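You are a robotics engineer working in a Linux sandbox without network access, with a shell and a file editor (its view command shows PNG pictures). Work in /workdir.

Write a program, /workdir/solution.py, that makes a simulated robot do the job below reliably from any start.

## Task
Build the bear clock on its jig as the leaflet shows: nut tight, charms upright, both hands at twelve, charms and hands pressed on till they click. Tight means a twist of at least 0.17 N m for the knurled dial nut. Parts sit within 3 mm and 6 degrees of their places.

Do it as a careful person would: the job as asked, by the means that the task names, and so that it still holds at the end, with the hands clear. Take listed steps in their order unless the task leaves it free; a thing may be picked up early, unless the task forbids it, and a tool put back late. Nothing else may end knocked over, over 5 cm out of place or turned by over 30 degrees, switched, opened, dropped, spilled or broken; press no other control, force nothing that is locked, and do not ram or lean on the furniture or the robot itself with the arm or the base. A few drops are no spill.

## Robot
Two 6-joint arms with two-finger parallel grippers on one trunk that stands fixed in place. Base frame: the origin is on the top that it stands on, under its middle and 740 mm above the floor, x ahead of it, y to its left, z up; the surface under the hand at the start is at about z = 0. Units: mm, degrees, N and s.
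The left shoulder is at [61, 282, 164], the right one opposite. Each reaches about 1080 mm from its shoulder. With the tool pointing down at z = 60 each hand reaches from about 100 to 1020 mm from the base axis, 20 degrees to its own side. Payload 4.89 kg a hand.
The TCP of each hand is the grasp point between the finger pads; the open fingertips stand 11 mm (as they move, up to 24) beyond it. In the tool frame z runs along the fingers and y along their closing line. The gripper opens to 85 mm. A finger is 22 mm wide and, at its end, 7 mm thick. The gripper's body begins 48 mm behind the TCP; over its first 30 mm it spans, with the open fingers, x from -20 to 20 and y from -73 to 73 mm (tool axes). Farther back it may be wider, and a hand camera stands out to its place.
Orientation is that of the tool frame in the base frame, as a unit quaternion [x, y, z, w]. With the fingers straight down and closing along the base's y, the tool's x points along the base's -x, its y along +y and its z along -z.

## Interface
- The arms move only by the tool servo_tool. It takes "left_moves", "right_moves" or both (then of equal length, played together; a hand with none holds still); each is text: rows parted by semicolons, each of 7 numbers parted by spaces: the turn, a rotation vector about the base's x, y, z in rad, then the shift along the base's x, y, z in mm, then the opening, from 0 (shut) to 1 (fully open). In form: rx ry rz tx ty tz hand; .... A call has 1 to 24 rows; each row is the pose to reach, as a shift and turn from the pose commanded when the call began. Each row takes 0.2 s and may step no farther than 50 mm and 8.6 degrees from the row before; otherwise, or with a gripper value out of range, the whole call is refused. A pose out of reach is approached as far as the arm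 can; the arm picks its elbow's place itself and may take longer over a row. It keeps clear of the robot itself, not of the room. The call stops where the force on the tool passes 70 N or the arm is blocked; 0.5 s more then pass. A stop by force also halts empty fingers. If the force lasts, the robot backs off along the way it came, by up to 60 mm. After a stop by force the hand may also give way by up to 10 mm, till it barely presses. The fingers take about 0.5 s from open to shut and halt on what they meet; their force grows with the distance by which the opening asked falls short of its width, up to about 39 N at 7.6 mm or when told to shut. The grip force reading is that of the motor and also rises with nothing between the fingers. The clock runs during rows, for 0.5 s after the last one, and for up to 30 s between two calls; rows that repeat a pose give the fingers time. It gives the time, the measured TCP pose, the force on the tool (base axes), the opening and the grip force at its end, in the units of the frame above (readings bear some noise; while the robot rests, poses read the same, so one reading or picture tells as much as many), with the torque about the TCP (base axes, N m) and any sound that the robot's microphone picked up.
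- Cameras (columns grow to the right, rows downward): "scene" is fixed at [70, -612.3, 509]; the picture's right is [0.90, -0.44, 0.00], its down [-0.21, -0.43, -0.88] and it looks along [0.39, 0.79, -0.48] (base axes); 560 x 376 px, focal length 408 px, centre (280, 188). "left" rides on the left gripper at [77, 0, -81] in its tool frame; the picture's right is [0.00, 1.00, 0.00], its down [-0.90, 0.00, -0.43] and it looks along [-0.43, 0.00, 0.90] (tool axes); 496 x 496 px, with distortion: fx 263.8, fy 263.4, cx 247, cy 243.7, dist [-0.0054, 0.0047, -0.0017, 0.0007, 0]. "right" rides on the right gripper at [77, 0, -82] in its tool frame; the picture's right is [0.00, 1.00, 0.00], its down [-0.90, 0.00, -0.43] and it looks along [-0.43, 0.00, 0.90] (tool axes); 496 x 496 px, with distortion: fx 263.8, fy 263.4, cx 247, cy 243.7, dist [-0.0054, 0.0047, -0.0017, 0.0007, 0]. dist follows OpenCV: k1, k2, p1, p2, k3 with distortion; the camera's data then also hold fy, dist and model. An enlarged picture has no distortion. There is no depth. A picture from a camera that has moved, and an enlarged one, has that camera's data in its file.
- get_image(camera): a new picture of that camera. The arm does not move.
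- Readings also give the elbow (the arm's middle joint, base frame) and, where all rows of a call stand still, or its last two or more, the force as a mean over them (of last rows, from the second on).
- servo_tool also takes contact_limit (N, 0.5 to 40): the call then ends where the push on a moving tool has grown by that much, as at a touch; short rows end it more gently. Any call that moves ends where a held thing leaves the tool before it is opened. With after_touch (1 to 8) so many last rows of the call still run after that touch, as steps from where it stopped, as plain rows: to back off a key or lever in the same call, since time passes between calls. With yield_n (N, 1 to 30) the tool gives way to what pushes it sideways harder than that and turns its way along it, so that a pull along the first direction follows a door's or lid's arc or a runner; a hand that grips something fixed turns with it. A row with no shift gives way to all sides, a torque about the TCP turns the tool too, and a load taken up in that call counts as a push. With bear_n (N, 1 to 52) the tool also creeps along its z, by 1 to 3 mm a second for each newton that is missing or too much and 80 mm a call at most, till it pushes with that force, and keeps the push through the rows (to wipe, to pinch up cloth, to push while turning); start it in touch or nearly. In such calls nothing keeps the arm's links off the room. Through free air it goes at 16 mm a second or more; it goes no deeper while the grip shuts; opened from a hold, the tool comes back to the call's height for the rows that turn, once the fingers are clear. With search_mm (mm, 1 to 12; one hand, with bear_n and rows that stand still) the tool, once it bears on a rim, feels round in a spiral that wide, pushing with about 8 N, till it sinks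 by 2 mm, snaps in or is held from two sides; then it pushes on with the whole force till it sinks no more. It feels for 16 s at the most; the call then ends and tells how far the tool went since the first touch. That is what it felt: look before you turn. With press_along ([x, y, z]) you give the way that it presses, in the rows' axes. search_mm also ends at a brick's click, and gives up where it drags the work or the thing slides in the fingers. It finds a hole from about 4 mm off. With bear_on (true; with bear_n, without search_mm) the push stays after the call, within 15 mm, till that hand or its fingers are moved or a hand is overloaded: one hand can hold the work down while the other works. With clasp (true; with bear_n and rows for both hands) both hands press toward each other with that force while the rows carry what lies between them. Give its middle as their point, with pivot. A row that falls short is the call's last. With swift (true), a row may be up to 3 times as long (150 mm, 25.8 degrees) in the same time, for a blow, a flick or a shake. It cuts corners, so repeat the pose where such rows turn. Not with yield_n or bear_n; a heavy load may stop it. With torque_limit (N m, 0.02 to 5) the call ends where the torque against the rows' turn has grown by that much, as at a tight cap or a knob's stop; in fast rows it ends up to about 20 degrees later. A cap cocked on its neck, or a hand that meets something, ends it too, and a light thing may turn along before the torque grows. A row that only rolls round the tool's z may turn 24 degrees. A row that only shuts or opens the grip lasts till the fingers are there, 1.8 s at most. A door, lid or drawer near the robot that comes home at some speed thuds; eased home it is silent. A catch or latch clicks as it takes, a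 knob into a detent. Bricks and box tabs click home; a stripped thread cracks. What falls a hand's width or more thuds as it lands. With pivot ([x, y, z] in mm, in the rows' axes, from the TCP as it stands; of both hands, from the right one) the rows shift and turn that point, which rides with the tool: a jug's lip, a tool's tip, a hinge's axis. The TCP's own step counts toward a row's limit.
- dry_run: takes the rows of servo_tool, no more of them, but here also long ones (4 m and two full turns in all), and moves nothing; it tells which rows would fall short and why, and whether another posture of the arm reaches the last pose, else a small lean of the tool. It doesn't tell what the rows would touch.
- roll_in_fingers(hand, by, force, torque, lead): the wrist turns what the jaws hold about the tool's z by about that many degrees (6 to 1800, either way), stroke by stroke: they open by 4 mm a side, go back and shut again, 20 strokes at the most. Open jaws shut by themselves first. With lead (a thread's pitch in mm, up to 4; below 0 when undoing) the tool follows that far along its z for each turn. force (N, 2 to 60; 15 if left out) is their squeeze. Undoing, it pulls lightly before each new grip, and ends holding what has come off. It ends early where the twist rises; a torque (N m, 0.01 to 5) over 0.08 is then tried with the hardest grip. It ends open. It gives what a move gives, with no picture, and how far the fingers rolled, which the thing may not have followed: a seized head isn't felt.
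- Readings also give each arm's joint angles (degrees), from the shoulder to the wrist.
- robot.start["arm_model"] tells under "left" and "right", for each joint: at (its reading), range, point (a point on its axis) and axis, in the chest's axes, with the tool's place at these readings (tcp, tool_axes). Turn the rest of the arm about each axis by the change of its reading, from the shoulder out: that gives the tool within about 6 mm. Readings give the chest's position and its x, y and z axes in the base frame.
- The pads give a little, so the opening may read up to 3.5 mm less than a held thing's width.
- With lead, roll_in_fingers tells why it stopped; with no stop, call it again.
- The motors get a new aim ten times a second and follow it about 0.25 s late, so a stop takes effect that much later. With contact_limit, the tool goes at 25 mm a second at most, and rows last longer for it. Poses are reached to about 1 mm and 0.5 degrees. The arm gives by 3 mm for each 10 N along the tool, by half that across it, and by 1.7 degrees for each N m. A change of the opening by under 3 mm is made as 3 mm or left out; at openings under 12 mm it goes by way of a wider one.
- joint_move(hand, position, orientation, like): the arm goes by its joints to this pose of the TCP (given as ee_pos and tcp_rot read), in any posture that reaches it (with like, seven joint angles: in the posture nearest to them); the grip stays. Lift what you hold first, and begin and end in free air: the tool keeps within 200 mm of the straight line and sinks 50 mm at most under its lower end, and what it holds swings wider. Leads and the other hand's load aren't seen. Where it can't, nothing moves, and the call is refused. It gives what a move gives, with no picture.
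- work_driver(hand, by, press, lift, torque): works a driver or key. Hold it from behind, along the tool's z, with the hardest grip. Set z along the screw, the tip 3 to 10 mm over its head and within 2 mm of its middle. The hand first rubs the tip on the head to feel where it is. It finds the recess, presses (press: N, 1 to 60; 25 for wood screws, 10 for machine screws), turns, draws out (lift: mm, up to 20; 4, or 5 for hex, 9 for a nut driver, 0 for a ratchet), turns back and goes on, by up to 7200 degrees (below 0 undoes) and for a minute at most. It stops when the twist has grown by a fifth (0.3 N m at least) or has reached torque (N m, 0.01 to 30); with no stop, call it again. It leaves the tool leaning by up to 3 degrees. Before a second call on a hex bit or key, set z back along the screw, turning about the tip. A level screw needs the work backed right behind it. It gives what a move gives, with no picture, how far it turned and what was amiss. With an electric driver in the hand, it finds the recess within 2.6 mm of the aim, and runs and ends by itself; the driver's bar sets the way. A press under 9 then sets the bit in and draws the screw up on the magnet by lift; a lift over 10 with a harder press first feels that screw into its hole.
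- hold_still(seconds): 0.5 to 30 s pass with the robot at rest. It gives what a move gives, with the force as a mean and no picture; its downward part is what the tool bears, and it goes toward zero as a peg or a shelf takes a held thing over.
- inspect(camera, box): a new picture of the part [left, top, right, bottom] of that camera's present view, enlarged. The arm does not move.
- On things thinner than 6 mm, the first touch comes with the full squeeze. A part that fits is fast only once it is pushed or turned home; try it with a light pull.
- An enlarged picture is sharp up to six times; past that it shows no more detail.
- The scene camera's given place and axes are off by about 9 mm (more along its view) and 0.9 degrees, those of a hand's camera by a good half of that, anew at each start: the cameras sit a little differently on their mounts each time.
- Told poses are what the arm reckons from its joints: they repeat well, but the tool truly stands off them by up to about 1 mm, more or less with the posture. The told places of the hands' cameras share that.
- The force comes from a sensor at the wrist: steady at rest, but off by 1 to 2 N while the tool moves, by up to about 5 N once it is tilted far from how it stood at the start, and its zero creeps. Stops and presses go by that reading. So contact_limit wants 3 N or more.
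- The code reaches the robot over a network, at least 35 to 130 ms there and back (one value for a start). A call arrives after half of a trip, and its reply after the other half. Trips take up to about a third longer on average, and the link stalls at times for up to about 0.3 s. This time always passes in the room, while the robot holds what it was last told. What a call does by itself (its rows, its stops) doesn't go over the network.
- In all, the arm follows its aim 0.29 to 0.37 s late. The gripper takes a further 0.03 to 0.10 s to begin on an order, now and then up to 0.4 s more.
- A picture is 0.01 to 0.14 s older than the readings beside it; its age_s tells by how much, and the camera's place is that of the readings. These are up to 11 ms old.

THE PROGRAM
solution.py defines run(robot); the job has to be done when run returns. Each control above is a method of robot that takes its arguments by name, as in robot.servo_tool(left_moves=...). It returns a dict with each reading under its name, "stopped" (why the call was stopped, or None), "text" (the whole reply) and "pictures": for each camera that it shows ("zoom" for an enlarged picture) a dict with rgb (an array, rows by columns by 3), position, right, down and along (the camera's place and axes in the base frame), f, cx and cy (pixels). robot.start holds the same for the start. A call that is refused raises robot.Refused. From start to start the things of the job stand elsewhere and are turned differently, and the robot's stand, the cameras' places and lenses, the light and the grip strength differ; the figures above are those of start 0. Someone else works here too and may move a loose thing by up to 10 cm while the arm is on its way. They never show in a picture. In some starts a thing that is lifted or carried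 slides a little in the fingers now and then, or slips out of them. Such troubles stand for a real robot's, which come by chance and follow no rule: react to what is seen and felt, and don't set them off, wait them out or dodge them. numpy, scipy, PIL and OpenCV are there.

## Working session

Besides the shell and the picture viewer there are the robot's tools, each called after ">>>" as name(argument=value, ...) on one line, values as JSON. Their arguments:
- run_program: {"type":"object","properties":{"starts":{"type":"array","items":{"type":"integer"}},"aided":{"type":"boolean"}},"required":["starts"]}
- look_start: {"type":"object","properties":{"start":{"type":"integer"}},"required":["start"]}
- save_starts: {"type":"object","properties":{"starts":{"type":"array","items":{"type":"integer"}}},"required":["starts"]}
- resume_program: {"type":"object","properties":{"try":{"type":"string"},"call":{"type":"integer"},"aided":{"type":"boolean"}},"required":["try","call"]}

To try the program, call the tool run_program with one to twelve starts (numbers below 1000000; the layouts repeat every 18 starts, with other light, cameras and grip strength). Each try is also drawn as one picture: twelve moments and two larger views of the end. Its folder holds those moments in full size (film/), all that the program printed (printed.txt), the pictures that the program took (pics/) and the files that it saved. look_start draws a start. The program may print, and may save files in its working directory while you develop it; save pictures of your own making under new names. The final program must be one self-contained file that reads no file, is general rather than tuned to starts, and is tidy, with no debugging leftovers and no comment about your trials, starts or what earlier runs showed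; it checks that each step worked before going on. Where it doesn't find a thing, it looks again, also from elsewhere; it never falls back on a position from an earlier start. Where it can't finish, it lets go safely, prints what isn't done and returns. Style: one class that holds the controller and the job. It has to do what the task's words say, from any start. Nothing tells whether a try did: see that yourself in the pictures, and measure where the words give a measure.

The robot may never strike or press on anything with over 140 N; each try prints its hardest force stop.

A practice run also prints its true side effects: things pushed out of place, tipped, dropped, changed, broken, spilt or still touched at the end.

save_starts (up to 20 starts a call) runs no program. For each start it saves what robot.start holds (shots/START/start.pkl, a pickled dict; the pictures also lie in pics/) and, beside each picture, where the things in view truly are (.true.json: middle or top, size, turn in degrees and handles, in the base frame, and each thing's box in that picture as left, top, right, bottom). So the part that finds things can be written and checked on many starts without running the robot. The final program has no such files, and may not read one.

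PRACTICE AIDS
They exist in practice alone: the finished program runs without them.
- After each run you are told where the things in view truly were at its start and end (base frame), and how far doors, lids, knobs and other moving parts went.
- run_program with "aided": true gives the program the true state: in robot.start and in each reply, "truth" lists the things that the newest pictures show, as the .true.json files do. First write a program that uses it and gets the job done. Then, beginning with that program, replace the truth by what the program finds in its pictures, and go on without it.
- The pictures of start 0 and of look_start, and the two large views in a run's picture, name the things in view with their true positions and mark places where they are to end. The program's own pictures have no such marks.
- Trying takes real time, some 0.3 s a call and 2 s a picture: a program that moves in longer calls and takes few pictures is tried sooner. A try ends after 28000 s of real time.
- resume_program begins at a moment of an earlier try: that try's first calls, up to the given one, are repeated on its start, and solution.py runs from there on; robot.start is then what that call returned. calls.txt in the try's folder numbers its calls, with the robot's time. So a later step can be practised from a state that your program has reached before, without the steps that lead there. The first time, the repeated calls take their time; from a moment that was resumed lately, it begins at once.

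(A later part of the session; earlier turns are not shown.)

>>> run_program(starts=[111,113,116,119,124,125,126,128,130,132,135,140])

```text
start 111: the program ran to its end; ended at 1498 s after 943 calls; force stops 0; side effects: none; picture: runs/055_start111/film.png
truly, at the start (base frame, mm): clock movement middle [582.0, -278.0, 27.0], turned 148.0 degrees; bear dial middle [496.0, 447.0, 5.0], turned 141.0 degrees; knurled dial nut middle [433.0, -30.0, 5.0], turned -98.0 degrees; pegged bear middle [233.0, -104.0, 16.0], turned -84.0 degrees; pegged bear middle [235.0, -160.0, 16.0], turned -95.0 degrees; pegged bear middle [240.0, -253.0, 10.0], turned -4.0 degrees; pegged heart middle [426.0, 148.0, 8.0], turned 31.0 degrees; pegged heart middle [500.0, 217.0, 9.0], turned -42.0 degrees; pegged heart middle [322.0, -259.0, 9.0], turned -142.0 degrees; pegged star middle [469.0, 50.0, 9.0], turned -84.0 degrees; pegged star middle [555.0, -68.0, 9.0], turned -32.0 degrees; pegged star middle [265.0, -6.0, 8.0], turned 36.0 degrees; hour hand middle [490.0, -53.0, 5.0], turned 38.0 degrees; minute hand middle [618.0, -121.0, 6.0], turned -22.0 degrees; leaflet middle [686.0, 180.0, 133.0], turned -90.0 degrees; thumb nut middle [435.0, -380.0, 7.0], turned -90.0 degrees
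truly, at the end (base frame, mm): clock movement middle [317.0, 160.0, 73.0], turned -90.0 degrees; bear dial middle [309.0, 160.0, 67.0], turned -88.0 degrees; knurled dial nut middle [306.0, 160.0, 76.0], turned 149.0 degrees; pegged bear middle [393.0, 163.0, 73.0], turned -87.0 degrees; pegged bear middle [310.0, 74.0, 73.0], turned -88.0 degrees; pegged bear middle [221.0, 157.0, 73.0], turned -88.0 degrees; pegged bear middle [304.0, 246.0, 73.0], turned -87.0 degrees; pegged heart middle [229.0, 200.0, 73.0], turned -92.0 degrees; pegged heart middle [381.0, 120.0, 73.0], turned -89.0 degrees; pegged heart middle [265.0, 84.0, 73.0], turned -88.0 degrees; pegged heart middle [345.0, 236.0, 73.0], turned -88.0 degrees; pegged star middle [350.0, 86.0, 73.0], turned 128.0 degrees; pegged star middle [234.0, 113.0, 73.0], turned -160.0 degrees; pegged star middle [377.0, 207.0, 73.0], turned 56.0 degrees; pegged star middle [259.0, 232.0, 73.0], turned 128.0 degrees; hour hand middle [327.0, 160.0, 87.0], turned -89.0 degrees
The clock is built.
done 17 clock 1497.7
cpu 58 s

start 113: the program ran to its end; ended at 1715 s after 1011 calls; force stops 0; side effects: clock star on the floor; picture: runs/055_start113/film.png
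truly, at the start (base frame, mm): clock movement middle [476.0, 118.0, 27.0], turned 98.0 degrees; bear dial middle [382.0, 505.0, 65.0], turned -89.0 degrees; knurled dial nut middle [399.0, 107.0, 5.0], turned 174.0 degrees; pegged bear middle [141.0, 95.0, 9.0], turned 94.0 degrees; pegged bear middle [89.0, 50.0, 9.0], turned 56.0 degrees; pegged bear middle [180.0, 7.0, 16.0], turned -97.0 degrees; pegged bear middle [101.0, -66.0, 9.0], turned 74.0 degrees; pegged heart middle [274.0, -150.0, 9.0], turned 94.0 degrees; pegged heart middle [381.0, 250.0, 8.0], turned 22.0 degrees; pegged heart middle [406.0, 190.0, 9.0], turned -177.0 degrees; pegged heart middle [374.0, 60.0, 9.0], turned -3.0 degrees; pegged star middle [227.0, 490.0, 9.0], turned 73.0 degrees; pegged star middle [396.0, 369.0, 9.0], turned 11.0 degrees; pegged star middle [74.0, -121.0, 9.0], turned -153.0 degrees; pegged star middle [59.0, 232.0, 9.0], turned -22.0 degrees; hour hand middle [378.0, -22.0, 5.0], turned -81.0 degrees
truly, at the end (base frame, mm): clock movement middle [266.0, 310.0, 73.0], turned -91.0 degrees; bear dial middle [258.0, 310.0, 67.0], turned -90.0 degrees; knurled dial nut middle [255.0, 310.0, 76.0], turned 0.0 degrees; pegged bear middle [256.0, 396.0, 73.0], turned -90.0 degrees; pegged bear middle [256.0, 224.0, 73.0], turned -89.0 degrees; pegged bear middle [342.0, 310.0, 73.0], turned -90.0 degrees; pegged bear middle [170.0, 310.0, 73.0], turned -90.0 degrees; pegged heart middle [297.0, 384.0, 73.0], turned -90.0 degrees; pegged heart middle [329.0, 267.0, 73.0], turned -91.0 degrees; pegged heart middle [180.0, 353.0, 73.0], turned -91.0 degrees; pegged heart middle [212.0, 235.0, 73.0], turned -88.0 degrees; pegged star middle [300.0, 235.0, 73.0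], turned -89.0 degrees; pegged star middle [182.0, 267.0, 73.0], turned -91.0 degrees; pegged star middle [-456.0, -157.0, -731.0], turned 127.0 degrees; pegged star middle [213.0, 383.0, 73.0], turned -162.0 degrees; hour hand middle [378.0, -22.0, 5.0], turned -81.0 degrees
Stopped, as no loose star is to be seen. Not done: star at 11, hour hand, minute hand.
done 14 clock 1714.9
cpu 87 s

start 116: the program ran to its end; ended at 1521 s after 938 calls; force stops 0; side effects: none; picture: runs/055_start116/film.png
truly, at the start (base frame, mm): clock movement middle [450.0, 169.0, 27.0], turned -87.0 degrees; bear dial middle [277.0, 615.0, 46.0], turned -83.0 degrees; knurled dial nut middle [476.0, 82.0, 5.0], turned -106.0 degrees; pegged bear middle [170.0, 197.0, 9.0], turned -14.0 degrees; pegged bear middle [113.0, 176.0, 9.0], turned 142.0 degrees; pegged bear middle [97.0, 103.0, 9.0], turned 42.0 degrees; pegged bear middle [153.0, -24.0, 9.0], turned -13.0 degrees; pegged heart middle [302.0, 237.0, 8.0], turned 37.0 degrees; pegged heart middle [435.0, 329.0, 9.0], turned 2.0 degrees; pegged heart middle [421.0, 78.0, 9.0], turned -19.0 degrees; pegged star middle [540.0, 139.0, 9.0], turned 94.0 degrees; pegged star middle [537.0, 33.0, 9.0], turned 122.0 degrees; pegged star middle [500.0, 312.0, 9.0], turned -151.0 degrees; pegged star middle [359.0, 217.0, 9.0], turned 47.0 degrees; hour hand middle [451.0, 23.0, 5.0], turned -79.0 degrees; minute hand middle [392.0, -71.0, 6.0], turned -66.0 degrees
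truly, at the end (base frame, mm): bear dial middle [309.0, 359.0, 67.0], turned -90.0 degrees; knurled dial nut middle [305.0, 359.0, 76.0], turned 149.0 degrees; pegged bear middle [307.0, 273.0, 73.0], turned -89.0 degrees; pegged bear middle [393.0, 360.0, 73.0], turned -89.0 degrees; pegged bear middle [221.0, 359.0, 73.0], turned -90.0 degrees; pegged bear middle [306.0, 445.0, 73.0], turned -90.0 degrees; pegged heart middle [380.0, 316.0, 73.0], turned -89.0 degrees; pegged heart middle [262.0, 284.0, 73.0], turned -86.0 degrees; pegged heart middle [347.0, 434.0, 73.0], turned -90.0 degrees; pegged heart middle [230.0, 402.0, 73.0], turned -89.0 degrees; pegged star middle [263.0, 435.0, 73.0], turned -17.0 degrees; pegged star middle [380.0, 404.0, 73.0], turned -18.0 degrees; pegged star middle [230.0, 317.0, 73.0], turned 55.0 degrees; pegged star middle [350.0, 285.0, 73.0], turned -90.0 degrees; hour hand middle [326.0, 360.0, 87.0], turned -90.0 degrees; minute hand middle [336.0, 359.0, 99.0], turned -91.0 degrees
The clock is built.
done 17 clock 1520.8
cpu 67 s

start 119: the program ran to its end; ended at 1896 s after 1111 calls; force stops 0; side effects: none; picture: runs/055_start119/film.png
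truly, at the start (base frame, mm): clock movement middle [517.0, 313.0, 27.0], turned -115.0 degrees; bear dial middle [391.0, 641.0, 65.0], turned -101.0 degrees; knurled dial nut middle [477.0, 93.0, 5.0], turned 119.0 degrees; pegged bear middle [310.0, 233.0, 10.0], turned -32.0 degrees; pegged bear middle [228.0, 171.0, 16.0], turned 35.0 degrees; pegged bear middle [118.0, 89.0, 9.0], turned -87.0 degrees; pegged bear middle [44.0, 109.0, 9.0], turned 124.0 degrees; pegged heart middle [474.0, 143.0, 9.0], turned -100.0 degrees; pegged heart middle [83.0, 212.0, 9.0], turned -51.0 degrees; pegged heart middle [527.0, 45.0, 9.0], turned -1.0 degrees; pegged heart middle [285.0, 114.0, 16.0], turned 163.0 degrees; pegged star middle [433.0, 342.0, 9.0], turned 38.0 degrees; pegged star middle [418.0, 172.0, 9.0], turned 128.0 degrees; pegged star middle [174.0, -95.0, 9.0], turned 93.0 degrees; pegged star middle [405.0, 97.0, 9.0], turned 107.0 degrees; hour hand middle [462.0, 17.0, 5.0], turned -78.0 degrees
truly, at the end (base frame, mm): clock movement middle [316.0, 360.0, 73.0], turned -90.0 degrees; bear dial middle [308.0, 360.0, 67.0], turned -89.0 degrees; knurled dial nut middle [305.0, 360.0, 76.0], turned -36.0 degrees; pegged bear middle [392.0, 362.0, 73.0], turned -88.0 degrees; pegged bear middle [308.0, 274.0, 73.0], turned -88.0 degrees; pegged bear middle [220.0, 358.0, 73.0], turned -89.0 degrees; pegged bear middle [304.0, 446.0, 73.0], turned -89.0 degrees; pegged heart middle [229.0, 401.0, 73.0], turned -88.0 degrees; pegged heart middle [263.0, 285.0, 73.0], turned -90.0 degrees; pegged heart middle [345.0, 436.0, 73.0], turned -89.0 degrees; pegged heart middle [380.0, 319.0, 73.0], turned -89.0 degrees; pegged star middle [230.0, 315.0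, 73.0], turned 128.0 degrees; pegged star middle [350.0, 285.0, 73.0], turned -160.0 degrees; pegged star middle [379.0, 406.0, 73.0], turned -16.0 degrees; pegged star middle [259.0, 435.0, 73.0], turned 56.0 degrees; hour hand middle [326.0, 361.0, 87.0], turned -89.0 degrees
The clock is built.
done 17 clock 1895.8
cpu 80 s

start 124: the program ran to its end; ended at 1387 s after 842 calls; force stops 0; side effects: none; picture: runs/055_start124/film.png
truly, at the start (base frame, mm): clock movement middle [434.0, 63.0, 27.0], turned 160.0 degrees; bear dial middle [405.0, 558.0, 65.0], turned -84.0 degrees; knurled dial nut middle [568.0, 72.0, 5.0], turned -51.0 degrees; pegged bear middle [230.0, 69.0, 16.0], turned -90.0 degrees; pegged bear middle [230.0, 13.0, 16.0], turned -85.0 degrees; pegged bear middle [230.0, -43.0, 16.0], turned -97.0 degrees; pegged bear middle [347.0, -206.0, 9.0], turned 75.0 degrees; pegged heart middle [242.0, -192.0, 9.0], turned 158.0 degrees; pegged heart middle [336.0, 129.0, 9.0], turned -171.0 degrees; pegged heart middle [496.0, 180.0, 9.0], turned -116.0 degrees; pegged heart middle [266.0, 135.0, 9.0], turned -150.0 degrees; pegged star middle [470.0, -186.0, 9.0], turned 36.0 degrees; pegged star middle [524.0, 301.0, 9.0], turned -86.0 degrees; pegged star middle [511.0, 31.0, 9.0], turned -112.0 degrees; pegged star middle [185.0, 132.0, 9.0], turned -102.0 degrees; hour hand middle [580.0, 9.0, 5.0], turned -64.0 degrees
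truly, at the end (base frame, mm): clock movement middle [317.0, 260.0, 73.0], turned -90.0 degrees; bear dial middle [309.0, 260.0, 67.0], turned -89.0 degrees; knurled dial nut middle [306.0, 260.0, 76.0], turned -167.0 degrees; pegged bear middle [309.0, 174.0, 73.0], turned -90.0 degrees; pegged bear middle [221.0, 258.0, 73.0], turned -89.0 degrees; pegged bear middle [305.0, 346.0, 73.0], turned -89.0 degrees; pegged bear middle [393.0, 262.0, 73.0], turned -89.0 degrees; pegged heart middle [346.0, 335.0, 73.0], turned -87.0 degrees; pegged heart middle [263.0, 184.0, 73.0], turned -86.0 degrees; pegged heart middle [229.0, 301.0, 73.0], turned -88.0 degrees; pegged heart middle [380.0, 218.0, 73.0], turned -89.0 degrees; pegged star middle [263.0, 333.0, 73.0], turned -88.0 degrees; pegged star middle [349.0, 185.0, 73.0], turned 128.0 degrees; pegged star middle [231.0, 214.0, 73.0], turned 128.0 degrees; pegged star middle [233.0, 196.0, 21.0], turned -35.0 degrees; hour hand middle [580.0, 9.0, 5.0], turned -64.0 degrees
Stopped, as no loose star is to be seen. Not done: star at 11, hour hand, minute hand.
done 14 clock 1387.4
cpu 68 s

start 125: the program ran to its end; ended at 1581 s after 948 calls; force stops 1, the hardest at 73 N; side effects: none; picture: runs/055_start125/film.png
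truly, at the start (base frame, mm): clock movement middle [480.0, 359.0, 27.0], turned -103.0 degrees; bear dial middle [306.0, 594.0, 65.0], turned -124.0 degrees; knurled dial nut middle [521.0, 132.0, 5.0], turned -49.0 degrees; pegged bear middle [340.0, 228.0, 9.0], turned 57.0 degrees; pegged bear middle [230.0, 113.0, 16.0], turned -85.0 degrees; pegged bear middle [102.0, 213.0, 9.0], turned -107.0 degrees; pegged bear middle [230.0, 1.0, 16.0], turned -84.0 degrees; pegged heart middle [554.0, -19.0, 9.0], turned -100.0 degrees; pegged heart middle [284.0, 113.0, 16.0], turned -84.0 degrees; pegged heart middle [185.0, 334.0, 10.0], turned 36.0 degrees; pegged heart middle [261.0, 204.0, 10.0], turned 75.0 degrees; pegged star middle [273.0, -84.0, 9.0], turned -63.0 degrees; pegged star middle [431.0, 257.0, 12.0], turned -25.0 degrees; pegged star middle [514.0, 46.0, 9.0], turned -9.0 degrees; pegged star middle [115.0, 138.0, 9.0], turned -145.0 degrees; hour hand middle [436.0, 127.0, 5.0], turned -116.0 degrees
truly, at the end (base frame, mm): clock movement middle [317.0, 360.0, 73.0], turned -90.0 degrees; bear dial middle [309.0, 360.0, 67.0], turned -89.0 degrees; knurled dial nut middle [306.0, 360.0, 76.0], turned -168.0 degrees; pegged bear middle [393.0, 361.0, 73.0], turned -90.0 degrees; pegged bear middle [221.0, 359.0, 73.0], turned -90.0 degrees; pegged bear middle [308.0, 274.0, 73.0], turned -90.0 degrees; pegged bear middle [306.0, 446.0, 73.0], turned -89.0 degrees; pegged heart middle [347.0, 435.0, 73.0], turned -89.0 degrees; pegged heart middle [230.0, 402.0, 73.0], turned -87.0 degrees; pegged heart middle [380.0, 318.0, 73.0], turned -91.0 degrees; pegged heart middle [263.0, 285.0, 73.0], turned -88.0 degrees; pegged star middle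 [381.0, 404.0, 73.0], turned -89.0 degrees; pegged star middle [350.0, 287.0, 73.0], turned -19.0 degrees; pegged star middle [263.0, 432.0, 73.0], turned -161.0 degrees; pegged star middle [231.0, 315.0, 73.0], turned 126.0 degrees; hour hand middle [327.0, 360.0, 87.0], turned -90.0 degrees
The clock is built.
done 17 clock 1581.1
cpu 67 s

start 126: the program ran to its end; ended at 1522 s after 872 calls; force stops 0; side effects: none; picture: runs/055_start126/film.png
truly, at the start (base frame, mm): clock movement middle [503.0, 72.0, 27.0], turned -174.0 degrees; bear dial middle [260.0, 584.0, 65.0], turned -55.0 degrees; knurled dial nut middle [498.0, -43.0, 5.0], turned 157.0 degrees; pegged bear middle [317.0, 94.0, 10.0], turned 116.0 degrees; pegged bear middle [265.0, 8.0, 16.0], turned -95.0 degrees; pegged bear middle [255.0, -47.0, 16.0], turned -107.0 degrees; pegged bear middle [245.0, -102.0, 16.0], turned -94.0 degrees; pegged heart middle [546.0, 238.0, 9.0], turned 2.0 degrees; pegged heart middle [508.0, 159.0, 9.0], turned 92.0 degrees; pegged heart middle [140.0, 166.0, 9.0], turned -167.0 degrees; pegged star middle [274.0, -219.0, 9.0], turned -91.0 degrees; pegged star middle [436.0, 261.0, 9.0], turned 62.0 degrees; pegged star middle [324.0, -203.0, 9.0], turned -162.0 degrees; hour hand middle [641.0, -63.0, 5.0], turned -159.0 degrees; minute hand middle [469.0, -145.0, 6.0], turned -171.0 degrees; leaflet middle [699.0, 284.0, 133.0], turned -91.0 degrees
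truly, at the end (base frame, mm): clock movement middle [316.0, 260.0, 73.0], turned -91.0 degrees; bear dial middle [308.0, 260.0, 67.0], turned -90.0 degrees; knurled dial nut middle [305.0, 260.0, 76.0], turned 47.0 degrees; pegged bear middle [392.0, 260.0, 73.0], turned -90.0 degrees; pegged bear middle [306.0, 347.0, 73.0], turned -90.0 degrees; pegged bear middle [306.0, 174.0, 73.0], turned -90.0 degrees; pegged heart middle [347.0, 335.0, 73.0], turned -87.0 degrees; pegged heart middle [261.0, 186.0, 73.0], turned -88.0 degrees; pegged heart middle [230.0, 304.0, 73.0], turned -90.0 degrees; pegged heart middle [378.0, 217.0, 73.0], turned -92.0 degrees; pegged star middle [378.0, 302.0, 73.0], turned 127.0 degrees; pegged star middle [348.0, 187.0, 73.0], turned -20.0 degrees; pegged star middle [231.0, 219.0, 73.0], turned -19.0 degrees; pegged star middle [263.0, 337.0, 73.0], turned -19.0 degrees; hour hand middle [326.0, 260.0, 87.0], turned -91.0 degrees; minute hand middle [335.0, 260.0, 99.0], turned -90.0 degrees
The clock is built.
done 17 clock 1521.5
cpu 91 s

start 128: the program ran to its end; ended at 1651 s after 933 calls; force stops 0; side effects: none; picture: runs/055_start128/film.png
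truly, at the start (base frame, mm): clock movement middle [440.0, 178.0, 27.0], turned 161.0 degrees; bear dial middle [340.0, 637.0, 65.0], turned -106.0 degrees; knurled dial nut middle [529.0, 44.0, 5.0], turned -115.0 degrees; pegged bear middle [284.0, 206.0, 10.0], turned -86.0 degrees; pegged bear middle [230.0, 113.0, 16.0], turned -85.0 degrees; pegged bear middle [230.0, 57.0, 16.0], turned -97.0 degrees; pegged bear middle [251.0, -76.0, 9.0], turned 1.0 degrees; pegged heart middle [452.0, 284.0, 9.0], turned -77.0 degrees; pegged heart middle [541.0, -42.0, 9.0], turned 8.0 degrees; pegged heart middle [526.0, 98.0, 9.0], turned -2.0 degrees; pegged star middle [177.0, 255.0, 9.0], turned -95.0 degrees; pegged star middle [120.0, 118.0, 9.0], turned 90.0 degrees; pegged star middle [459.0, 91.0, 9.0], turned -9.0 degrees; pegged star middle [563.0, 158.0, 9.0], turned 2.0 degrees; hour hand middle [462.0, 29.0, 5.0], turned -69.0 degrees; minute hand middle [473.0, -38.0, 6.0], turned -128.0 degrees
truly, at the end (base frame, mm): clock movement middle [316.0, 360.0, 73.0], turned -91.0 degrees; bear dial middle [308.0, 360.0, 67.0], turned -89.0 degrees; knurled dial nut middle [305.0, 360.0, 76.0], turned 136.0 degrees; pegged bear middle [392.0, 362.0, 73.0], turned -89.0 degrees; pegged bear middle [220.0, 359.0, 73.0], turned -90.0 degrees; pegged bear middle [308.0, 274.0, 73.0], turned -88.0 degrees; pegged heart middle [380.0, 318.0, 73.0], turned -91.0 degrees; pegged heart middle [262.0, 285.0, 73.0], turned -87.0 degrees; pegged heart middle [346.0, 435.0, 73.0], turned -89.0 degrees; pegged heart middle [229.0, 402.0, 73.0], turned -89.0 degrees; pegged star middle [379.0, 406.0, 73.0], turned -17.0 degrees; pegged star middle [262.0, 436.0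, 73.0], turned -17.0 degrees; pegged star middle [350.0, 285.0, 73.0], turned -162.0 degrees; pegged star middle [232.0, 315.0, 73.0], turned -161.0 degrees; hour hand middle [326.0, 361.0, 87.0], turned -89.0 degrees; minute hand middle [336.0, 361.0, 99.0], turned -88.0 degrees
The clock is built.
done 17 clock 1651.0
cpu 71 s

start 130: the program ran to its end; ended at 1663 s after 936 calls; force stops 0; side effects: none; picture: runs/055_start130/film.png
truly, at the start (base frame, mm): clock movement middle [537.0, 124.0, 27.0], turned 107.0 degrees; bear dial middle [232.0, 639.0, 65.0], turned -90.0 degrees; knurled dial nut middle [424.0, 83.0, 5.0], turned 0.0 degrees; pegged bear middle [77.0, 179.0, 9.0], turned -16.0 degrees; pegged bear middle [133.0, 198.0, 9.0], turned -60.0 degrees; pegged bear middle [230.0, 57.0, 16.0], turned -97.0 degrees; pegged bear middle [108.0, 11.0, 9.0], turned -104.0 degrees; pegged heart middle [316.0, 211.0, 9.0], turned -4.0 degrees; pegged heart middle [234.0, -86.0, 9.0], turned 43.0 degrees; pegged star middle [454.0, 162.0, 9.0], turned -88.0 degrees; pegged star middle [495.0, 247.0, 9.0], turned 132.0 degrees; pegged star middle [175.0, 343.0, 8.0], turned 45.0 degrees; pegged star middle [261.0, 208.0, 10.0], turned -147.0 degrees; hour hand middle [441.0, 41.0, 5.0], turned -80.0 degrees; minute hand middle [444.0, -89.0, 6.0], turned -32.0 degrees; leaflet middle [673.0, 399.0, 133.0], turned -91.0 degrees
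truly, at the end (base frame, mm): bear dial middle [309.0, 361.0, 67.0], turned -88.0 degrees; knurled dial nut middle [305.0, 360.0, 76.0], turned -104.0 degrees; pegged bear middle [309.0, 275.0, 73.0], turned -90.0 degrees; pegged bear middle [393.0, 363.0, 73.0], turned -89.0 degrees; pegged bear middle [304.0, 447.0, 73.0], turned -89.0 degrees; pegged bear middle [221.0, 358.0, 73.0], turned -88.0 degrees; pegged heart middle [229.0, 401.0, 73.0], turned -91.0 degrees; pegged heart middle [381.0, 320.0, 73.0], turned -87.0 degrees; pegged heart middle [346.0, 436.0, 73.0], turned -89.0 degrees; pegged star middle [377.0, 405.0, 73.0], turned 128.0 degrees; pegged star middle [261.0, 435.0, 73.0], turned -16.0 degrees; pegged star middle [351.0, 286.0, 73.0], turned -159.0 degrees; pegged star middle [233.0, 314.0, 73.0], turned -161.0 degrees; hour hand middle [326.0, 361.0, 87.0], turned -88.0 degrees; minute hand middle [336.0, 361.0, 99.0], turned -89.0 degrees
The clock is built.
done 17 clock 1663.4
cpu 70 s

start 132: the program ran to its end; ended at 558 s after 257 calls; force stops 0; side effects: none; picture: runs/055_start132/film.png
truly, at the start (base frame, mm): clock movement middle [449.0, 711.0, 27.0], turned -132.0 degrees; bear dial middle [320.0, 1053.0, 65.0], turned -80.0 degrees; knurled dial nut middle [425.0, 622.0, 5.0], turned -57.0 degrees; pegged bear middle [156.0, 676.0, 9.0], turned 30.0 degrees; pegged bear middle [89.0, 581.0, 9.0], turned -19.0 degrees; pegged bear middle [193.0, 404.0, 9.0], turned -73.0 degrees; pegged heart middle [534.0, 485.0, 9.0], turned -2.0 degrees; pegged heart middle [414.0, 525.0, 9.0], turned 158.0 degrees; pegged heart middle [481.0, 439.0, 9.0], turned 150.0 degrees; pegged heart middle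 [281.0, 337.0, 9.0], turned -79.0 degrees; pegged star middle [432.0, 834.0, 9.0], turned -108.0 degrees; pegged star middle [429.0, 341.0, 9.0], turned -53.0 degrees; pegged star middle [354.0, 561.0, 9.0], turned -65.0 degrees; pegged star middle [368.0, 656.0, 9.0], turned 94.0 degrees; hour hand middle [507.0, 527.0, 5.0], turned -77.0 degrees; minute hand middle [412.0, 454.0, 6.0], turned 177.0 degrees
truly, at the end (base frame, mm): clock movement middle [266.0, 810.0, 73.0], turned -89.0 degrees; bear dial middle [258.0, 810.0, 67.0], turned -86.0 degrees; knurled dial nut middle [255.0, 810.0, 76.0], turned -171.0 degrees; pegged bear middle [156.0, 676.0, 9.0], turned 30.0 degrees; pegged bear middle [89.0, 581.0, 9.0], turned -19.0 degrees; pegged bear middle [141.0, 509.0, 10.0], turned -149.0 degrees; pegged bear middle [193.0, 404.0, 9.0], turned -73.0 degrees; pegged heart middle [534.0, 485.0, 9.0], turned -2.0 degrees; pegged heart middle [414.0, 525.0, 9.0], turned 158.0 degrees; pegged heart middle [481.0, 439.0, 9.0], turned 150.0 degrees; pegged heart middle [281.0, 337.0, 9.0], turned -79.0 degrees; pegged star middle [432.0, 834.0, 9.0], turned -108.0 degrees; pegged star middle [429.0, 341.0, 9.0], turned -53.0 degrees; pegged star middle [354.0, 561.0, 9.0], turned -65.0 degrees; pegged star middle [368.0, 656.0, 9.0], turned 94.0 degrees; hour hand middle [507.0, 527.0, 5.0], turned -77.0 degrees
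Stopped, as the nut does not come tight. Not done: nut, bear at 12, bear at 3, bear at 6, bear at 9, heart at 1, heart at 4, heart at 7, heart at 10, star at 2, star at 5, star at 8, star at 11, hour hand, minute hand.
done 2 clock 558.0
cpu 18 s

start 135: the program ran to its end; ended at 1354 s after 754 calls; force stops 0; side effects: none; picture: runs/055_start135/film.png
truly, at the start (base frame, mm): clock movement middle [508.0, 372.0, 27.0], turned -9.0 degrees; bear dial middle [246.0, 606.0, 65.0], turned -78.0 degrees; knurled dial nut middle [409.0, 151.0, 5.0], turned 164.0 degrees; pegged bear middle [230.0, 169.0, 16.0], turned -90.0 degrees; pegged bear middle [97.0, 165.0, 9.0], turned 77.0 degrees; pegged bear middle [147.0, 101.0, 9.0], turned 3.0 degrees; pegged bear middle [89.0, -8.0, 9.0], turned -20.0 degrees; pegged heart middle [601.0, 102.0, 9.0], turned 177.0 degrees; pegged heart middle [272.0, -99.0, 9.0], turned 83.0 degrees; pegged heart middle [509.0, 243.0, 9.0], turned -32.0 degrees; pegged heart middle [512.0, 164.0, 9.0], turned -174.0 degrees; pegged star middle [132.0, -103.0, 9.0], turned -58.0 degrees; pegged star middle [454.0, 281.0, 9.0], turned 132.0 degrees; pegged star middle [506.0, 76.0, 9.0], turned -147.0 degrees; pegged star middle [151.0, 195.0, 9.0], turned -120.0 degrees; hour hand middle [432.0, 92.0, 5.0], turned 57.0 degrees
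truly, at the end (base frame, mm): clock movement middle [316.0, 360.0, 73.0], turned -90.0 degrees; bear dial middle [308.0, 360.0, 67.0], turned -89.0 degrees; knurled dial nut middle [305.0, 360.0, 76.0], turned 69.0 degrees; pegged bear middle [308.0, 274.0, 73.0], turned -90.0 degrees; pegged bear middle [392.0, 362.0, 73.0], turned -89.0 degrees; pegged bear middle [220.0, 358.0, 73.0], turned -89.0 degrees; pegged bear middle [304.0, 446.0, 73.0], turned -89.0 degrees; pegged heart middle [228.0, 401.0, 73.0], turned -88.0 degrees; pegged heart middle [345.0, 435.0, 73.0], turned -89.0 degrees; pegged heart middle [379.0, 319.0, 73.0], turned -89.0 degrees; pegged heart middle [262.0, 285.0, 73.0], turned -88.0 degrees; pegged star middle [379.0, 403.0, 73.0], turned -160.0 degrees; pegged star middle [349.0, 288.0, 73.0], turned -16.0 degrees; pegged star middle [259.0, 433.0, 73.0], turned 127.0 degrees; pegged star middle [230.0, 315.0, 73.0], turned 128.0 degrees; hour hand middle [326.0, 361.0, 87.0], turned -89.0 degrees
The clock is built.
done 17 clock 1353.6
cpu 55 s

start 140: the program ran to its end; ended at 1583 s after 922 calls; force stops 0; side effects: none; picture: runs/055_start140/film.png
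truly, at the start (base frame, mm): clock movement middle [568.0, -173.0, 27.0], turned -172.0 degrees; knurled dial nut middle [537.0, 56.0, 5.0], turned -95.0 degrees; pegged bear middle [80.0, 185.0, 9.0], turned 124.0 degrees; pegged bear middle [230.0, -43.0, 16.0], turned -97.0 degrees; pegged bear middle [147.0, -119.0, 9.0], turned -114.0 degrees; pegged heart middle [373.0, -191.0, 9.0], turned -60.0 degrees; pegged heart middle [179.0, -204.0, 9.0], turned 51.0 degrees; pegged heart middle [466.0, 88.0, 9.0], turned -178.0 degrees; pegged star middle [272.0, -139.0, 9.0], turned -109.0 degrees; pegged star middle [482.0, 220.0, 9.0], turned 55.0 degrees; pegged star middle [413.0, 81.0, 9.0], turned 70.0 degrees; pegged star middle [131.0, -8.0, 9.0], turned 93.0 degrees; hour hand middle [554.0, -48.0, 5.0], turned -91.0 degrees; minute hand middle [459.0, -118.0, 6.0], turned -56.0 degrees; leaflet middle [675.0, 341.0, 133.0], turned -101.0 degrees; thumb nut middle [435.0, -280.0, 7.0], turned -90.0 degrees
truly, at the end (base frame, mm): bear dial middle [309.0, 260.0, 67.0], turned -90.0 degrees; knurled dial nut middle [306.0, 259.0, 76.0], turned 159.0 degrees; pegged bear middle [393.0, 259.0, 73.0], turned -91.0 degrees; pegged bear middle [307.0, 174.0, 73.0], turned -90.0 degrees; pegged bear middle [221.0, 260.0, 73.0], turned -90.0 degrees; pegged bear middle [307.0, 346.0, 73.0], turned -91.0 degrees; pegged heart middle [262.0, 185.0, 73.0], turned -90.0 degrees; pegged heart middle [231.0, 303.0, 73.0], turned -90.0 degrees; pegged heart middle [348.0, 334.0, 73.0], turned -91.0 degrees; pegged heart middle [379.0, 216.0, 73.0], turned -90.0 degrees; pegged star middle [379.0, 302.0, 73.0], turned 125.0 degrees; pegged star middle [347.0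, 184.0, 73.0], turned 125.0 degrees; pegged star middle [231.0, 215.0, 73.0], turned -161.0 degrees; pegged star middle [263.0, 336.0, 73.0], turned -18.0 degrees; hour hand middle [326.0, 259.0, 87.0], turned -92.0 degrees; minute hand middle [336.0, 259.0, 99.0], turned -91.0 degrees
The clock is built.
done 17 clock 1582.8
cpu 65 s
```

```bash
cd /workdir; ls; W=220 ./lg.sh runs/055*132* 2>/dev/null | tail -5; ls runs | tail -15; cat lg.sh
```

```text
L.sh
__pycache__
build.py
c.py
core0.py
dev.py
e_data.py
e_dry.py
e_job.py
e_survey.py
ed.py
exp.py
job.sh
last.py
lg.sh
lib.py
m_dial.py
m_dial2.py
m_jig.py
m_jig2.py
m_mov.py
m_mov2.py
m_nest.py
m_parts.py
m_peg.py
m_rack.py
m_rack2.py
m_shape.py
m_shape2.py
pics
runs
sheet.py
shots
solution.py
src
st.sh
start0
t_block.py
t_cem.py
t_close.py
t_col.py
t_dbg.py
t_dial.py
t_dry.py
t_dry2.py
t_fit.py
t_flip.py
t_g75.py
t_gap.py
t_h.py
t_hang.py
t_hard.py
t_hard2.py
t_hard3.py
t_hard4.py
t_hard5.py
t_heard.py
t_held.py
t_hue.py
t_hue2.py
t_ins.py
t_j.py
t_j2.py
t_j3.py
t_j4.py
t_kin.py
t_lay.py
t_lay2.py
t_mos.py
t_mot.py
t_mov.py
t_peg.py
t_peg2.py
t_peg3.py
t_peg4.py
t_press.py
t_re.py
t_s1.py
t_s2.py
t_s3.py
t_self.py
t_self2.py
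t_sight.py
t_slip.py
t_stat.py
t_stat2.py
t_x.py
tmp
v.py
vis0.py
052_start114
053_start122
054_start114
055_start111
055_start113
055_start116
055_start119
055_start124
055_start125
055_start126
055_start128
055_start130
055_start132
055_start135
055_start140
#!/bin/bash
# lg.sh RUN [step-prefix] : short log
awk -v k="===== $2" '/=====/{if(k!="===== ")f=0} index($0,k){f=1} f && $1 ~ /^[0-9]+$/' /workdir/runs/$1/log.txt | grep -vE "^ *[0-9]+ +[0-9.]+ (base|down) " | sed 's/  */ /g; s/np.float64//g' | cut -c1-${W:-125}
```

```bash
cd /workdir; cat src/j_job.py
```

```text
    # ------------------------------------------------------------------------ the job

    def hemmed_in(self, place):
        """Whether the clock will be in the way of taking a part: on the jig, between it and an arm, or behind it."""
        offset = place - self.jig[:3, 3]
        near_arm = min(np.linalg.norm((place - shoulder)[:2]) for shoulder in SHOULDER.values()) < 240
        return np.linalg.norm(offset[:2]) < (170 if near_arm else 118) or SIDE[self.main] * offset[1] > 90

    def make_room(self):
        """Moves parts to free spots while they can still be reached."""
        for kind in ("nut", *CLICKING) * 2:
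            for hint in [hint for hint in self.hints[kind] if 1 < hint.votes and self.hemmed_in(hint.place)]:
                part = self.identify(kind, hint)
                self.note("MAKE ROOM", kind, hint.place, part is not None)  #dev
                hand, grip, _ = self.take(part, self.jig @ shift(z=DIAL_TOP)) if part else (None, None, None)
                if hand:
                    self.put_aside(hand, kind, inverse(grip.pose), self.jig)

    def mount_movement(self):
        self.fit("movement", shift(z=NEST_FLOOR))
        del self.hints["movement"]
        self.room["movement"] = []
        self.room["spindle"] = [column(self.jig, 6, 0, NEST_FLOOR + 53), solid(self.jig, 28, 28, 0, NEST_FLOOR + 16)]

    def mount_nut(self):
        """Sets the nut on the thread and runs it down till it is tight on the dial."""
        hand = self.fit("nut", shift(z=THREAD))
        yaw, proud, tight = yaw_of(self.tool(hand) @ DOWN), THREAD, False
        for _ in range(10):
            tool = planar(*self.dial[:2, 3], DIAL_TOP + max(3.5, proud + 2.2) + fingertip(25), yaw) @ DOWN
            self.set_opening(hand, 38)
            self.slide(hand, tool, step=8, contact_limit=8)
            self.settle(hand, tool)
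            reply = self.command("roll_in_fingers", hand=hand, by=-360 if tight else 720, force=15, torque=NUT_TORQUE, lead=1 - 2 * tight)
            self.note("rolled", self.tool(hand)[:3, 3], reply.get("fingers rolled"), reply["stopped"])  #dev
            self.opening[hand] = self.width(hand)
            tight, proud = "torque asked" in str(reply["stopped"]) and not tight, proud - 2
            if tight:
                self.slide(hand, shift(z=STANDOFF) @ tool, step=12)
                _, pose = self.inspect_seat(hand, "nut", np.eye(4))
                proud = THREAD if pose is None else pose[2, 3] - DIAL_TOP
                if proud < 2:
                    self.note_mounted([("nut", np.eye(4))])
                    del self.hints["nut"]
                    return
        raise RuntimeError("the nut does not come tight")

    def note_mounted(self, parts):
        self.mounted, self.room["mounted"] = parts, []
        for kind, offset in parts:
            outline, _, top = KINDS[kind].layers[0]
            self.room["mounted"].append(column(self.dial @ offset, np.linalg.norm(outline, axis=1).max(), 0, top))

    def secure(self):
        """While a click is owing, as after a finger has popped a neighbour, goes over the charms again, the nearest first."""
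        parts, place = self.mounted, self.tool(self.active)
        due = sum(kind in CLICKING for kind, _ in parts)
        for kind, offset in sorted(parts[:-1], key=lambda part: apart(self.dial @ part[1], place)[0]):
            if self.clicks < due and kind in CHARMS:
                self.note("SECURE", kind, self.clicks, due)  #dev
                self.note_mounted([part for part in parts if part[1] is not offset])
                seat, self.heard = self.dial @ offset, ""
                hand, grip, straight = self.approach(Record(kind=kind, pose=seat, pictures=[], relayed=True), seat)
                if straight:
                    self.set_opening(hand, grip.width + 6)
                    if not self.retouch(hand, kind, offset, inverse(grip.pose)):
                        raise RuntimeError("a %s has come loose" % kind)
                self.note_mounted(parts)
        self.clicks = due

    def mount_part(self, kind, offset):
        self.fit(kind, offset)
        self.note_mounted(self.mounted + [(kind, offset)])
        self.secure()

    def steps(self):
        yield "movement", self.mount_movement
        yield "dial", self.mount_dial
        yield "nut", self.mount_nut
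        for first, kind in enumerate(CHARMS):
            for hour in range(first, 12, 3):
                yield "%s at %d" % (kind, hour or 12), partial(self.mount_part, kind, shift(*hour_mark(hour), -7.5))
        yield "hour hand", partial(self.mount_part, "hour hand", shift(z=11.7))
        yield "minute hand", partial(self.mount_part, "minute hand", shift(z=21.5))

    def clear_away(self):
        """Lets go of whatever a hand still holds, and takes the hands away from the work."""
        hand = self.active
        if self.holding(hand):
            self.lower_till_borne(hand)
            self.let_go(hand)
            self.retreat(hand)
        self.park(hand)

    def build(self):
        """Does the job step by step and prints how it went."""
        steps = list(self.steps())
        if self.done: steps = steps[len(self.done):]  #dev
        try:
            if self.jig is None: self.survey()  #dev
            self.survey()  #final
            while steps:
                self.snap(steps[0][0]); self.tag = steps[0][0]  #dev
                steps[0][1]()
                self.done.append(steps[0][0])  #dev
                steps.pop(0)
            print("The clock is built.")
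        except Exception as trouble:
            if not isinstance(trouble, RuntimeError): print(_tb.format_exc()[-700:])  #dev
            print("Stopped, as %s. Not done: %s." % (trouble, ", ".join(name for name, _ in steps)))
        try:
            self.clear_away()
        except Exception as trouble:
            print("The hand stays where it is, as %s." % trouble)


def run(robot):
    ClockBuilder(robot).build()
```

```bash
cd /workdir; W=200 ./lg.sh 055_start132 nut | tail -70; cat runs/055_start132/printed.txt | tail -8 | cut -c1-300
```

```text
 153 244.1 ===== nut
 159 254.0 examined nut [421.99 619.24 10.6 ] 2 0.73 ('(424.4 621.4 1.2 yaw 6.4 tilt 0.0)', (1.2))
 159 254.0 grip left True cost 3.84 dir 30 pitch 0.0 own 3.4
 164 259.3 standoff 0.62 (425.2 621.9 0.0 yaw 5.3 tilt 0.0) [0.78 0.46 0. ]
 167 264.0 shut 24.8 24.69
 171 270.6 held 0.76 0.76 [-0.02 -0.48 -1.1 ] [-0. 0. 2.24]
 175 278.7 pushed 7 [-0.21 0.47 0.5 ] [] True
 180 282.7 seated nut 0.68 (-0.2 0.1 -0.0 yaw -1.6 tilt 0.0)
 187 342.0 rolled [255. 810. 100.5] 720.0 None
 194 399.6 rolled [255.6 809.6 99.5] 720.0 None
 201 458.2 rolled [255.2 810.2 96.6] 720.0 None
 208 487.6 rolled [255.5 810. 98.1] 26.0 the twist at the wrist rose to the torque asked for
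 212 493.5 seated nut 0.67 (0.0 0.6 2.1 yaw -4.1 tilt 0.0)
 219 502.3 rolled [247.7 810.4 125.7] 0.0 the jaws are shut, and hold nothing
 226 511.0 rolled [244. 810.9 124.5] 0.0 the jaws are shut, and hold nothing
 233 519.6 rolled [240.2 811.5 123.5] 0.0 the jaws are shut, and hold nothing
 240 528.3 rolled [237.3 812. 122.2] 0.0 the jaws are shut, and hold nothing
 247 537.4 rolled [234.4 811.7 121.5] 0.0 the jaws are shut, and hold nothing
 254 546.1 rolled [231.6 811.6 120.7] 0.0 the jaws are shut, and hold nothing
Stopped, as the nut does not come tight. Not done: nut, bear at 12, bear at 3, bear at 6, bear at 9, heart at 1, heart at 4, heart at 7, heart at 10, star at 2, star at 5, star at 8, star at 11, hour hand, minute hand.
done 2 clock 558.0
cpu 18 s
```

```bash
cd /workdir; cat src/h_fit.py
```

```text
    # ------------------------------------------------------------------------ fitting small parts

    def seat_of(self, kind, offset):
        return (self.jig if kind == "movement" else self.dial) @ offset

    def sight_seat(self, hand, kind, offset, hiding):
        """Measures a seat from where the hand is, by the jig or the dial; the part itself is at hiding."""
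        seat = self.seat_of(kind, offset)
        picture = self.photograph(hand, seat[:3, 3], 340)
        for name, pose in [(kind, hiding)] + [(name, self.dial @ place) for name, place in self.mounted]:
            picture.robot[cv2.dilate(silhouette(picture, KINDS[name].layers, pose), np.ones((5, 5), np.uint8)) > 0] = 1
        base, agreement, _ = fit_pose([picture], seat @ inverse(offset), printed(JIG_EDGES if kind == "movement" else DIAL_EDGES),
                                      [5, 4, 3, 2, 1.5, 1, 0.7], slack=[3, 3, 1, 0.1, 0.1, 3])
        self.note("base", agreement, _show(base))  #dev
        if agreement < 0.4:
            return seat
        if kind != "movement":
            self.dial = planar(*base[:2, 3], DIAL_TOP, yaw_of(base))
        return base @ offset

    def hold_over(self, hand, kind, offset, held):
        """Carries a part over its seat and measures both.

        Returns how the part is held, and the tool's pose with the part seated, which is None
        where the part sits too badly in the fingers.
        """
        above = shift(z=ENTRY[kind] + 24) @ self.seat_of(kind, offset) @ inverse(held)
        measured = self.measure_held(hand, kind, held) if self.travel(hand, above) and self.holding(hand) else None
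        if measured is None:
            return held, None
        seat = self.sight_seat(hand, kind, offset, self.tool(hand) @ measured)
        if KINDS[kind].period == 1:
            measured = measured @ turn("z", yaw_of(inverse(self.tool(hand) @ measured) @ seat))
        seated = seat @ inverse(measured)
        fits = tilt_of(seated @ DOWN) < (5 if kind == "nut" else 25) and self.can_seat(hand, kind, seated, self.width(hand), -1.5)
        return measured, seated if fits else None

    def bring(self, kind, offset):
        """Fetches a part to above its seat. Returns the hand, how the part is held and the tool's pose with it seated."""
        for _ in range(12):
            seat = self.seat_of(kind, offset)
            hand, grip, straight = self.take(self.locate(kind), seat)
            if hand is None:
                continue
            if kind == "movement":
                self.room["movement"] = []
            held, seated = self.hold_over(hand, kind, offset, inverse(grip.pose)) if straight else (inverse(grip.pose), None)
            if seated is not None:
                return hand, held, seated
            self.put_aside(hand, kind, held, seat)
        raise RuntimeError("the %s cannot be brought to its place" % kind)

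    def put_aside(self, hand, kind, held, seat):
        """Puts the held part down for a better grip, or looks for it if it is gone."""
        if self.holding(hand):
            measured = self.measure_held(hand, kind, held)
            self.set_down(hand, kind, held if measured is None else measured, seat)
        else:
            self.recover(hand, kind, self.tool(hand)[:3, 3])

    def clicked(self):
        return self.heard.rfind("snap") > self.heard.rfind("pop")

    def push(self, hand, seated, force, depth):
        """Pushes down, at most by a depth past a pose, till the force is felt. Returns by how much the tool is short."""
        goal = shift(z=-depth) @ seated
        self.slide(hand, goal, step=max(1.0, apart(self.tool(hand), goal)[0] / 21), contact_limit=force)
        self.note("pushed", force, (self.tool(hand) - seated)[:3, 3], self.heard.split(), self.state["stopped"] is not None)  #dev
        return self.tool(hand)[2, 3] - seated[2, 3]

    def insert(self, hand, kind, seated, feel):
        """Lowers the held part into its seat; with feel, it feels round for the way in. Returns by how much it is short.

        A clock hand is only threaded on: once it has clicked, it cannot be set straight.
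        """
        above = shift(z=ENTRY[kind] + 3) @ seated
        self.heard = ""
        if self.slide(hand, above, step=5, contact_limit=6) and self.tool(hand)[2, 3] > above[2, 3] + 3:
            self.note("SEAT BLOCKED", (self.tool(hand) - seated)[:3, 3])  #dev
            return np.inf
        self.settle(hand, above)
        force, depth = (22, 10) if kind in CHARMS else (7, 5)
        if kind in POINTERS:
            seated, depth, feel = shift(z=2) @ seated, 1, True
        short = self.push(hand, seated, force, depth)
        if feel and short > 2.5 and not self.clicked() and self.holding(hand):
            self.follow(hand, [self.tool(hand)] * 2, bear_n=force, search_mm=3, press_along=[0, 0, -1])
            short = self.tool(hand)[2, 3] - seated[2, 3]
            self.note("SEARCHED", (self.tool(hand) - seated)[:3, 3], self.heard.split())  #dev
        if kind in CHARMS and short < 4.5 and not self.clicked():
            short = self.push(hand, seated, 32, 14)
        return 0.0 if self.clicked() else short

    def place(self, kind, offset):
        """Brings a part into its seat and lets go. Returns the hand and how it held the part, None if it did not go in."""
        hand, held, seated = self.bring(kind, offset)
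        for attempt in range(3):
            short = self.insert(hand, kind, seated, attempt > 0)
            upside_down = kind == "nut" and short < -3
            if short < 2.5 and not upside_down:
                self.let_go(hand, 6)
                self.slide(hand, shift(z=STANDOFF) @ self.tool(hand), step=12)
                return hand, held
            self.slide(hand, shift(z=ENTRY[kind] + 24) @ seated, step=10)
            held, seated = (held @ NUT_FLIP, None) if upside_down else self.hold_over(hand, kind, offset, held)
            if seated is None or short == np.inf:
                break
        self.put_aside(hand, kind, held, self.seat_of(kind, offset))
        return hand, None

    def inspect_seat(self, hand, kind, offset):
        """From above a seat: its pose and that of the part in it, None if none is seen. A charm that leans counts as proud."""
        model = KINDS[kind]
        seat = self.sight_seat(hand, kind, offset, self.seat_of(kind, offset))
        picture = self.photograph(hand, apply(seat, model.centre), model.length[1] + 30)
        best = None, 0.4
        for yaw in sorted(range(-63, 64, 7), key=abs)[:None if kind in POINTERS else 9]:
            if best[1] < 0.65:
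                found = fit_part([picture], kind, seat @ turn("z", yaw), (0.15, 0.15, 2, 0.05, 0.05, 6))
                best = max(best, found, key=lambda one: one[1])
        self.note("seated", kind, best[1], best[0] is not None and _show(inverse(seat) @ best[0]))  #dev
        if best[0] is None and kind in CHARMS and membership(picture, kind)[silhouette(picture, model.layers, seat) > 0].mean() > 0.4:
            return seat, seat @ shift(z=ENTRY[kind])
        return seat, best[0]

    def turn_home(self, hand, pose, seat, held, width):
        """Takes a seated part again and turns it upright."""
        start = planar(*seat[:2, 3], pose[2, 3], yaw_of(pose)) @ inverse(held)
        self.opening[hand] = width + 6
        self.slide(hand, start @ shift(z=-STANDOFF), rest=3)
        if self.close_on(hand, start, width):
            self.slide(hand, planar(*seat[:2, 3], pose[2, 3], yaw_of(seat)) @ inverse(held), rest=2)
            self.let_go(hand, 6)
            self.slide(hand, shift(z=STANDOFF) @ self.tool(hand), step=12)

    def press_on(self, hand, kind, seat):
        """Presses on the top of a part with the fingertips. Returns by how much the top stood proud.

        The fingers open before they rise, since under the load they may have shut on the spindle.
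        """
        above, opening = self.tool(hand), self.opening[hand]
        touching = planar(*apply(seat, [0, 0, KINDS[kind].layers[0][2] + 0.5 + fingertip(0)]), yaw_of(above @ DOWN)) @ DOWN
        self.set_opening(hand, 8 if kind == "hour hand" else 6)
        self.slide(hand, shift(z=12) @ touching, rest=1)
        self.settle(hand, shift(z=12) @ touching, 0.7)
        proud = self.push(hand, touching, 38, 15)
        give = 0 if self.state["stopped"] else proud + 15
        self.slide(hand, shift(z=give + 2) @ self.tool(hand))
        self.set_opening(hand, opening)
        self.slide(hand, above, step=12)
        return proud

    def retouch(self, hand, kind, offset, held):
        """Turns and presses a seated part till a picture shows that it sits right. Tells whether it does."""
        width, before, overshoot, presses, proud = self.opening[hand] - 6, 0.0, 0.0, 0, 0.0
        for attempt in range(12):
            if kind in POINTERS:
                self.set_opening(hand, FULL_OPENING)
            seat, pose = self.inspect_seat(hand, kind, offset)
            if pose is None and not self.clicked():
                return False
            error = np.eye(4) if pose is None else inverse(seat) @ pose
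            wrong = wrap(yaw_of(error), KINDS[kind].period)
            if abs(wrong) > 10 and attempt > 0 and kind in CHARMS and not self.clicked():
                break
            if abs(wrong) > min(5, (2 if kind in POINTERS and not self.clicked() else 3.5) + attempt / 3):
                self.note("TURN HOME")  #dev
                before, overshoot = wrong, overshoot + 3 if abs(wrong - before) < 2 else 1.0
                self.turn_home(hand, pose, seat @ turn("z", -np.sign(wrong) * overshoot), held, width)
            elif kind in CLICKING and not self.clicked() and (presses < 2 or error[2, 3] > 0.8 or proud > 4):
                if presses == 4:
                    break
                self.note("PRESS ON")  #dev
                presses, proud = presses + 1, self.press_on(hand, kind, seat)
            else:
                return True
        return False

    def fit(self, kind, offset):
        """Mounts a part and returns the hand that did."""
        for _ in range(5):
            hand, held = self.place(kind, offset)
            if held is not None and self.retouch(hand, kind, offset, held):
                return hand
            if self.clicked():
                break
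            self.recover(hand, kind, self.seat_of(kind, offset)[:3, 3])
        raise RuntimeError("the %s does not sit right in its place" % kind)
```

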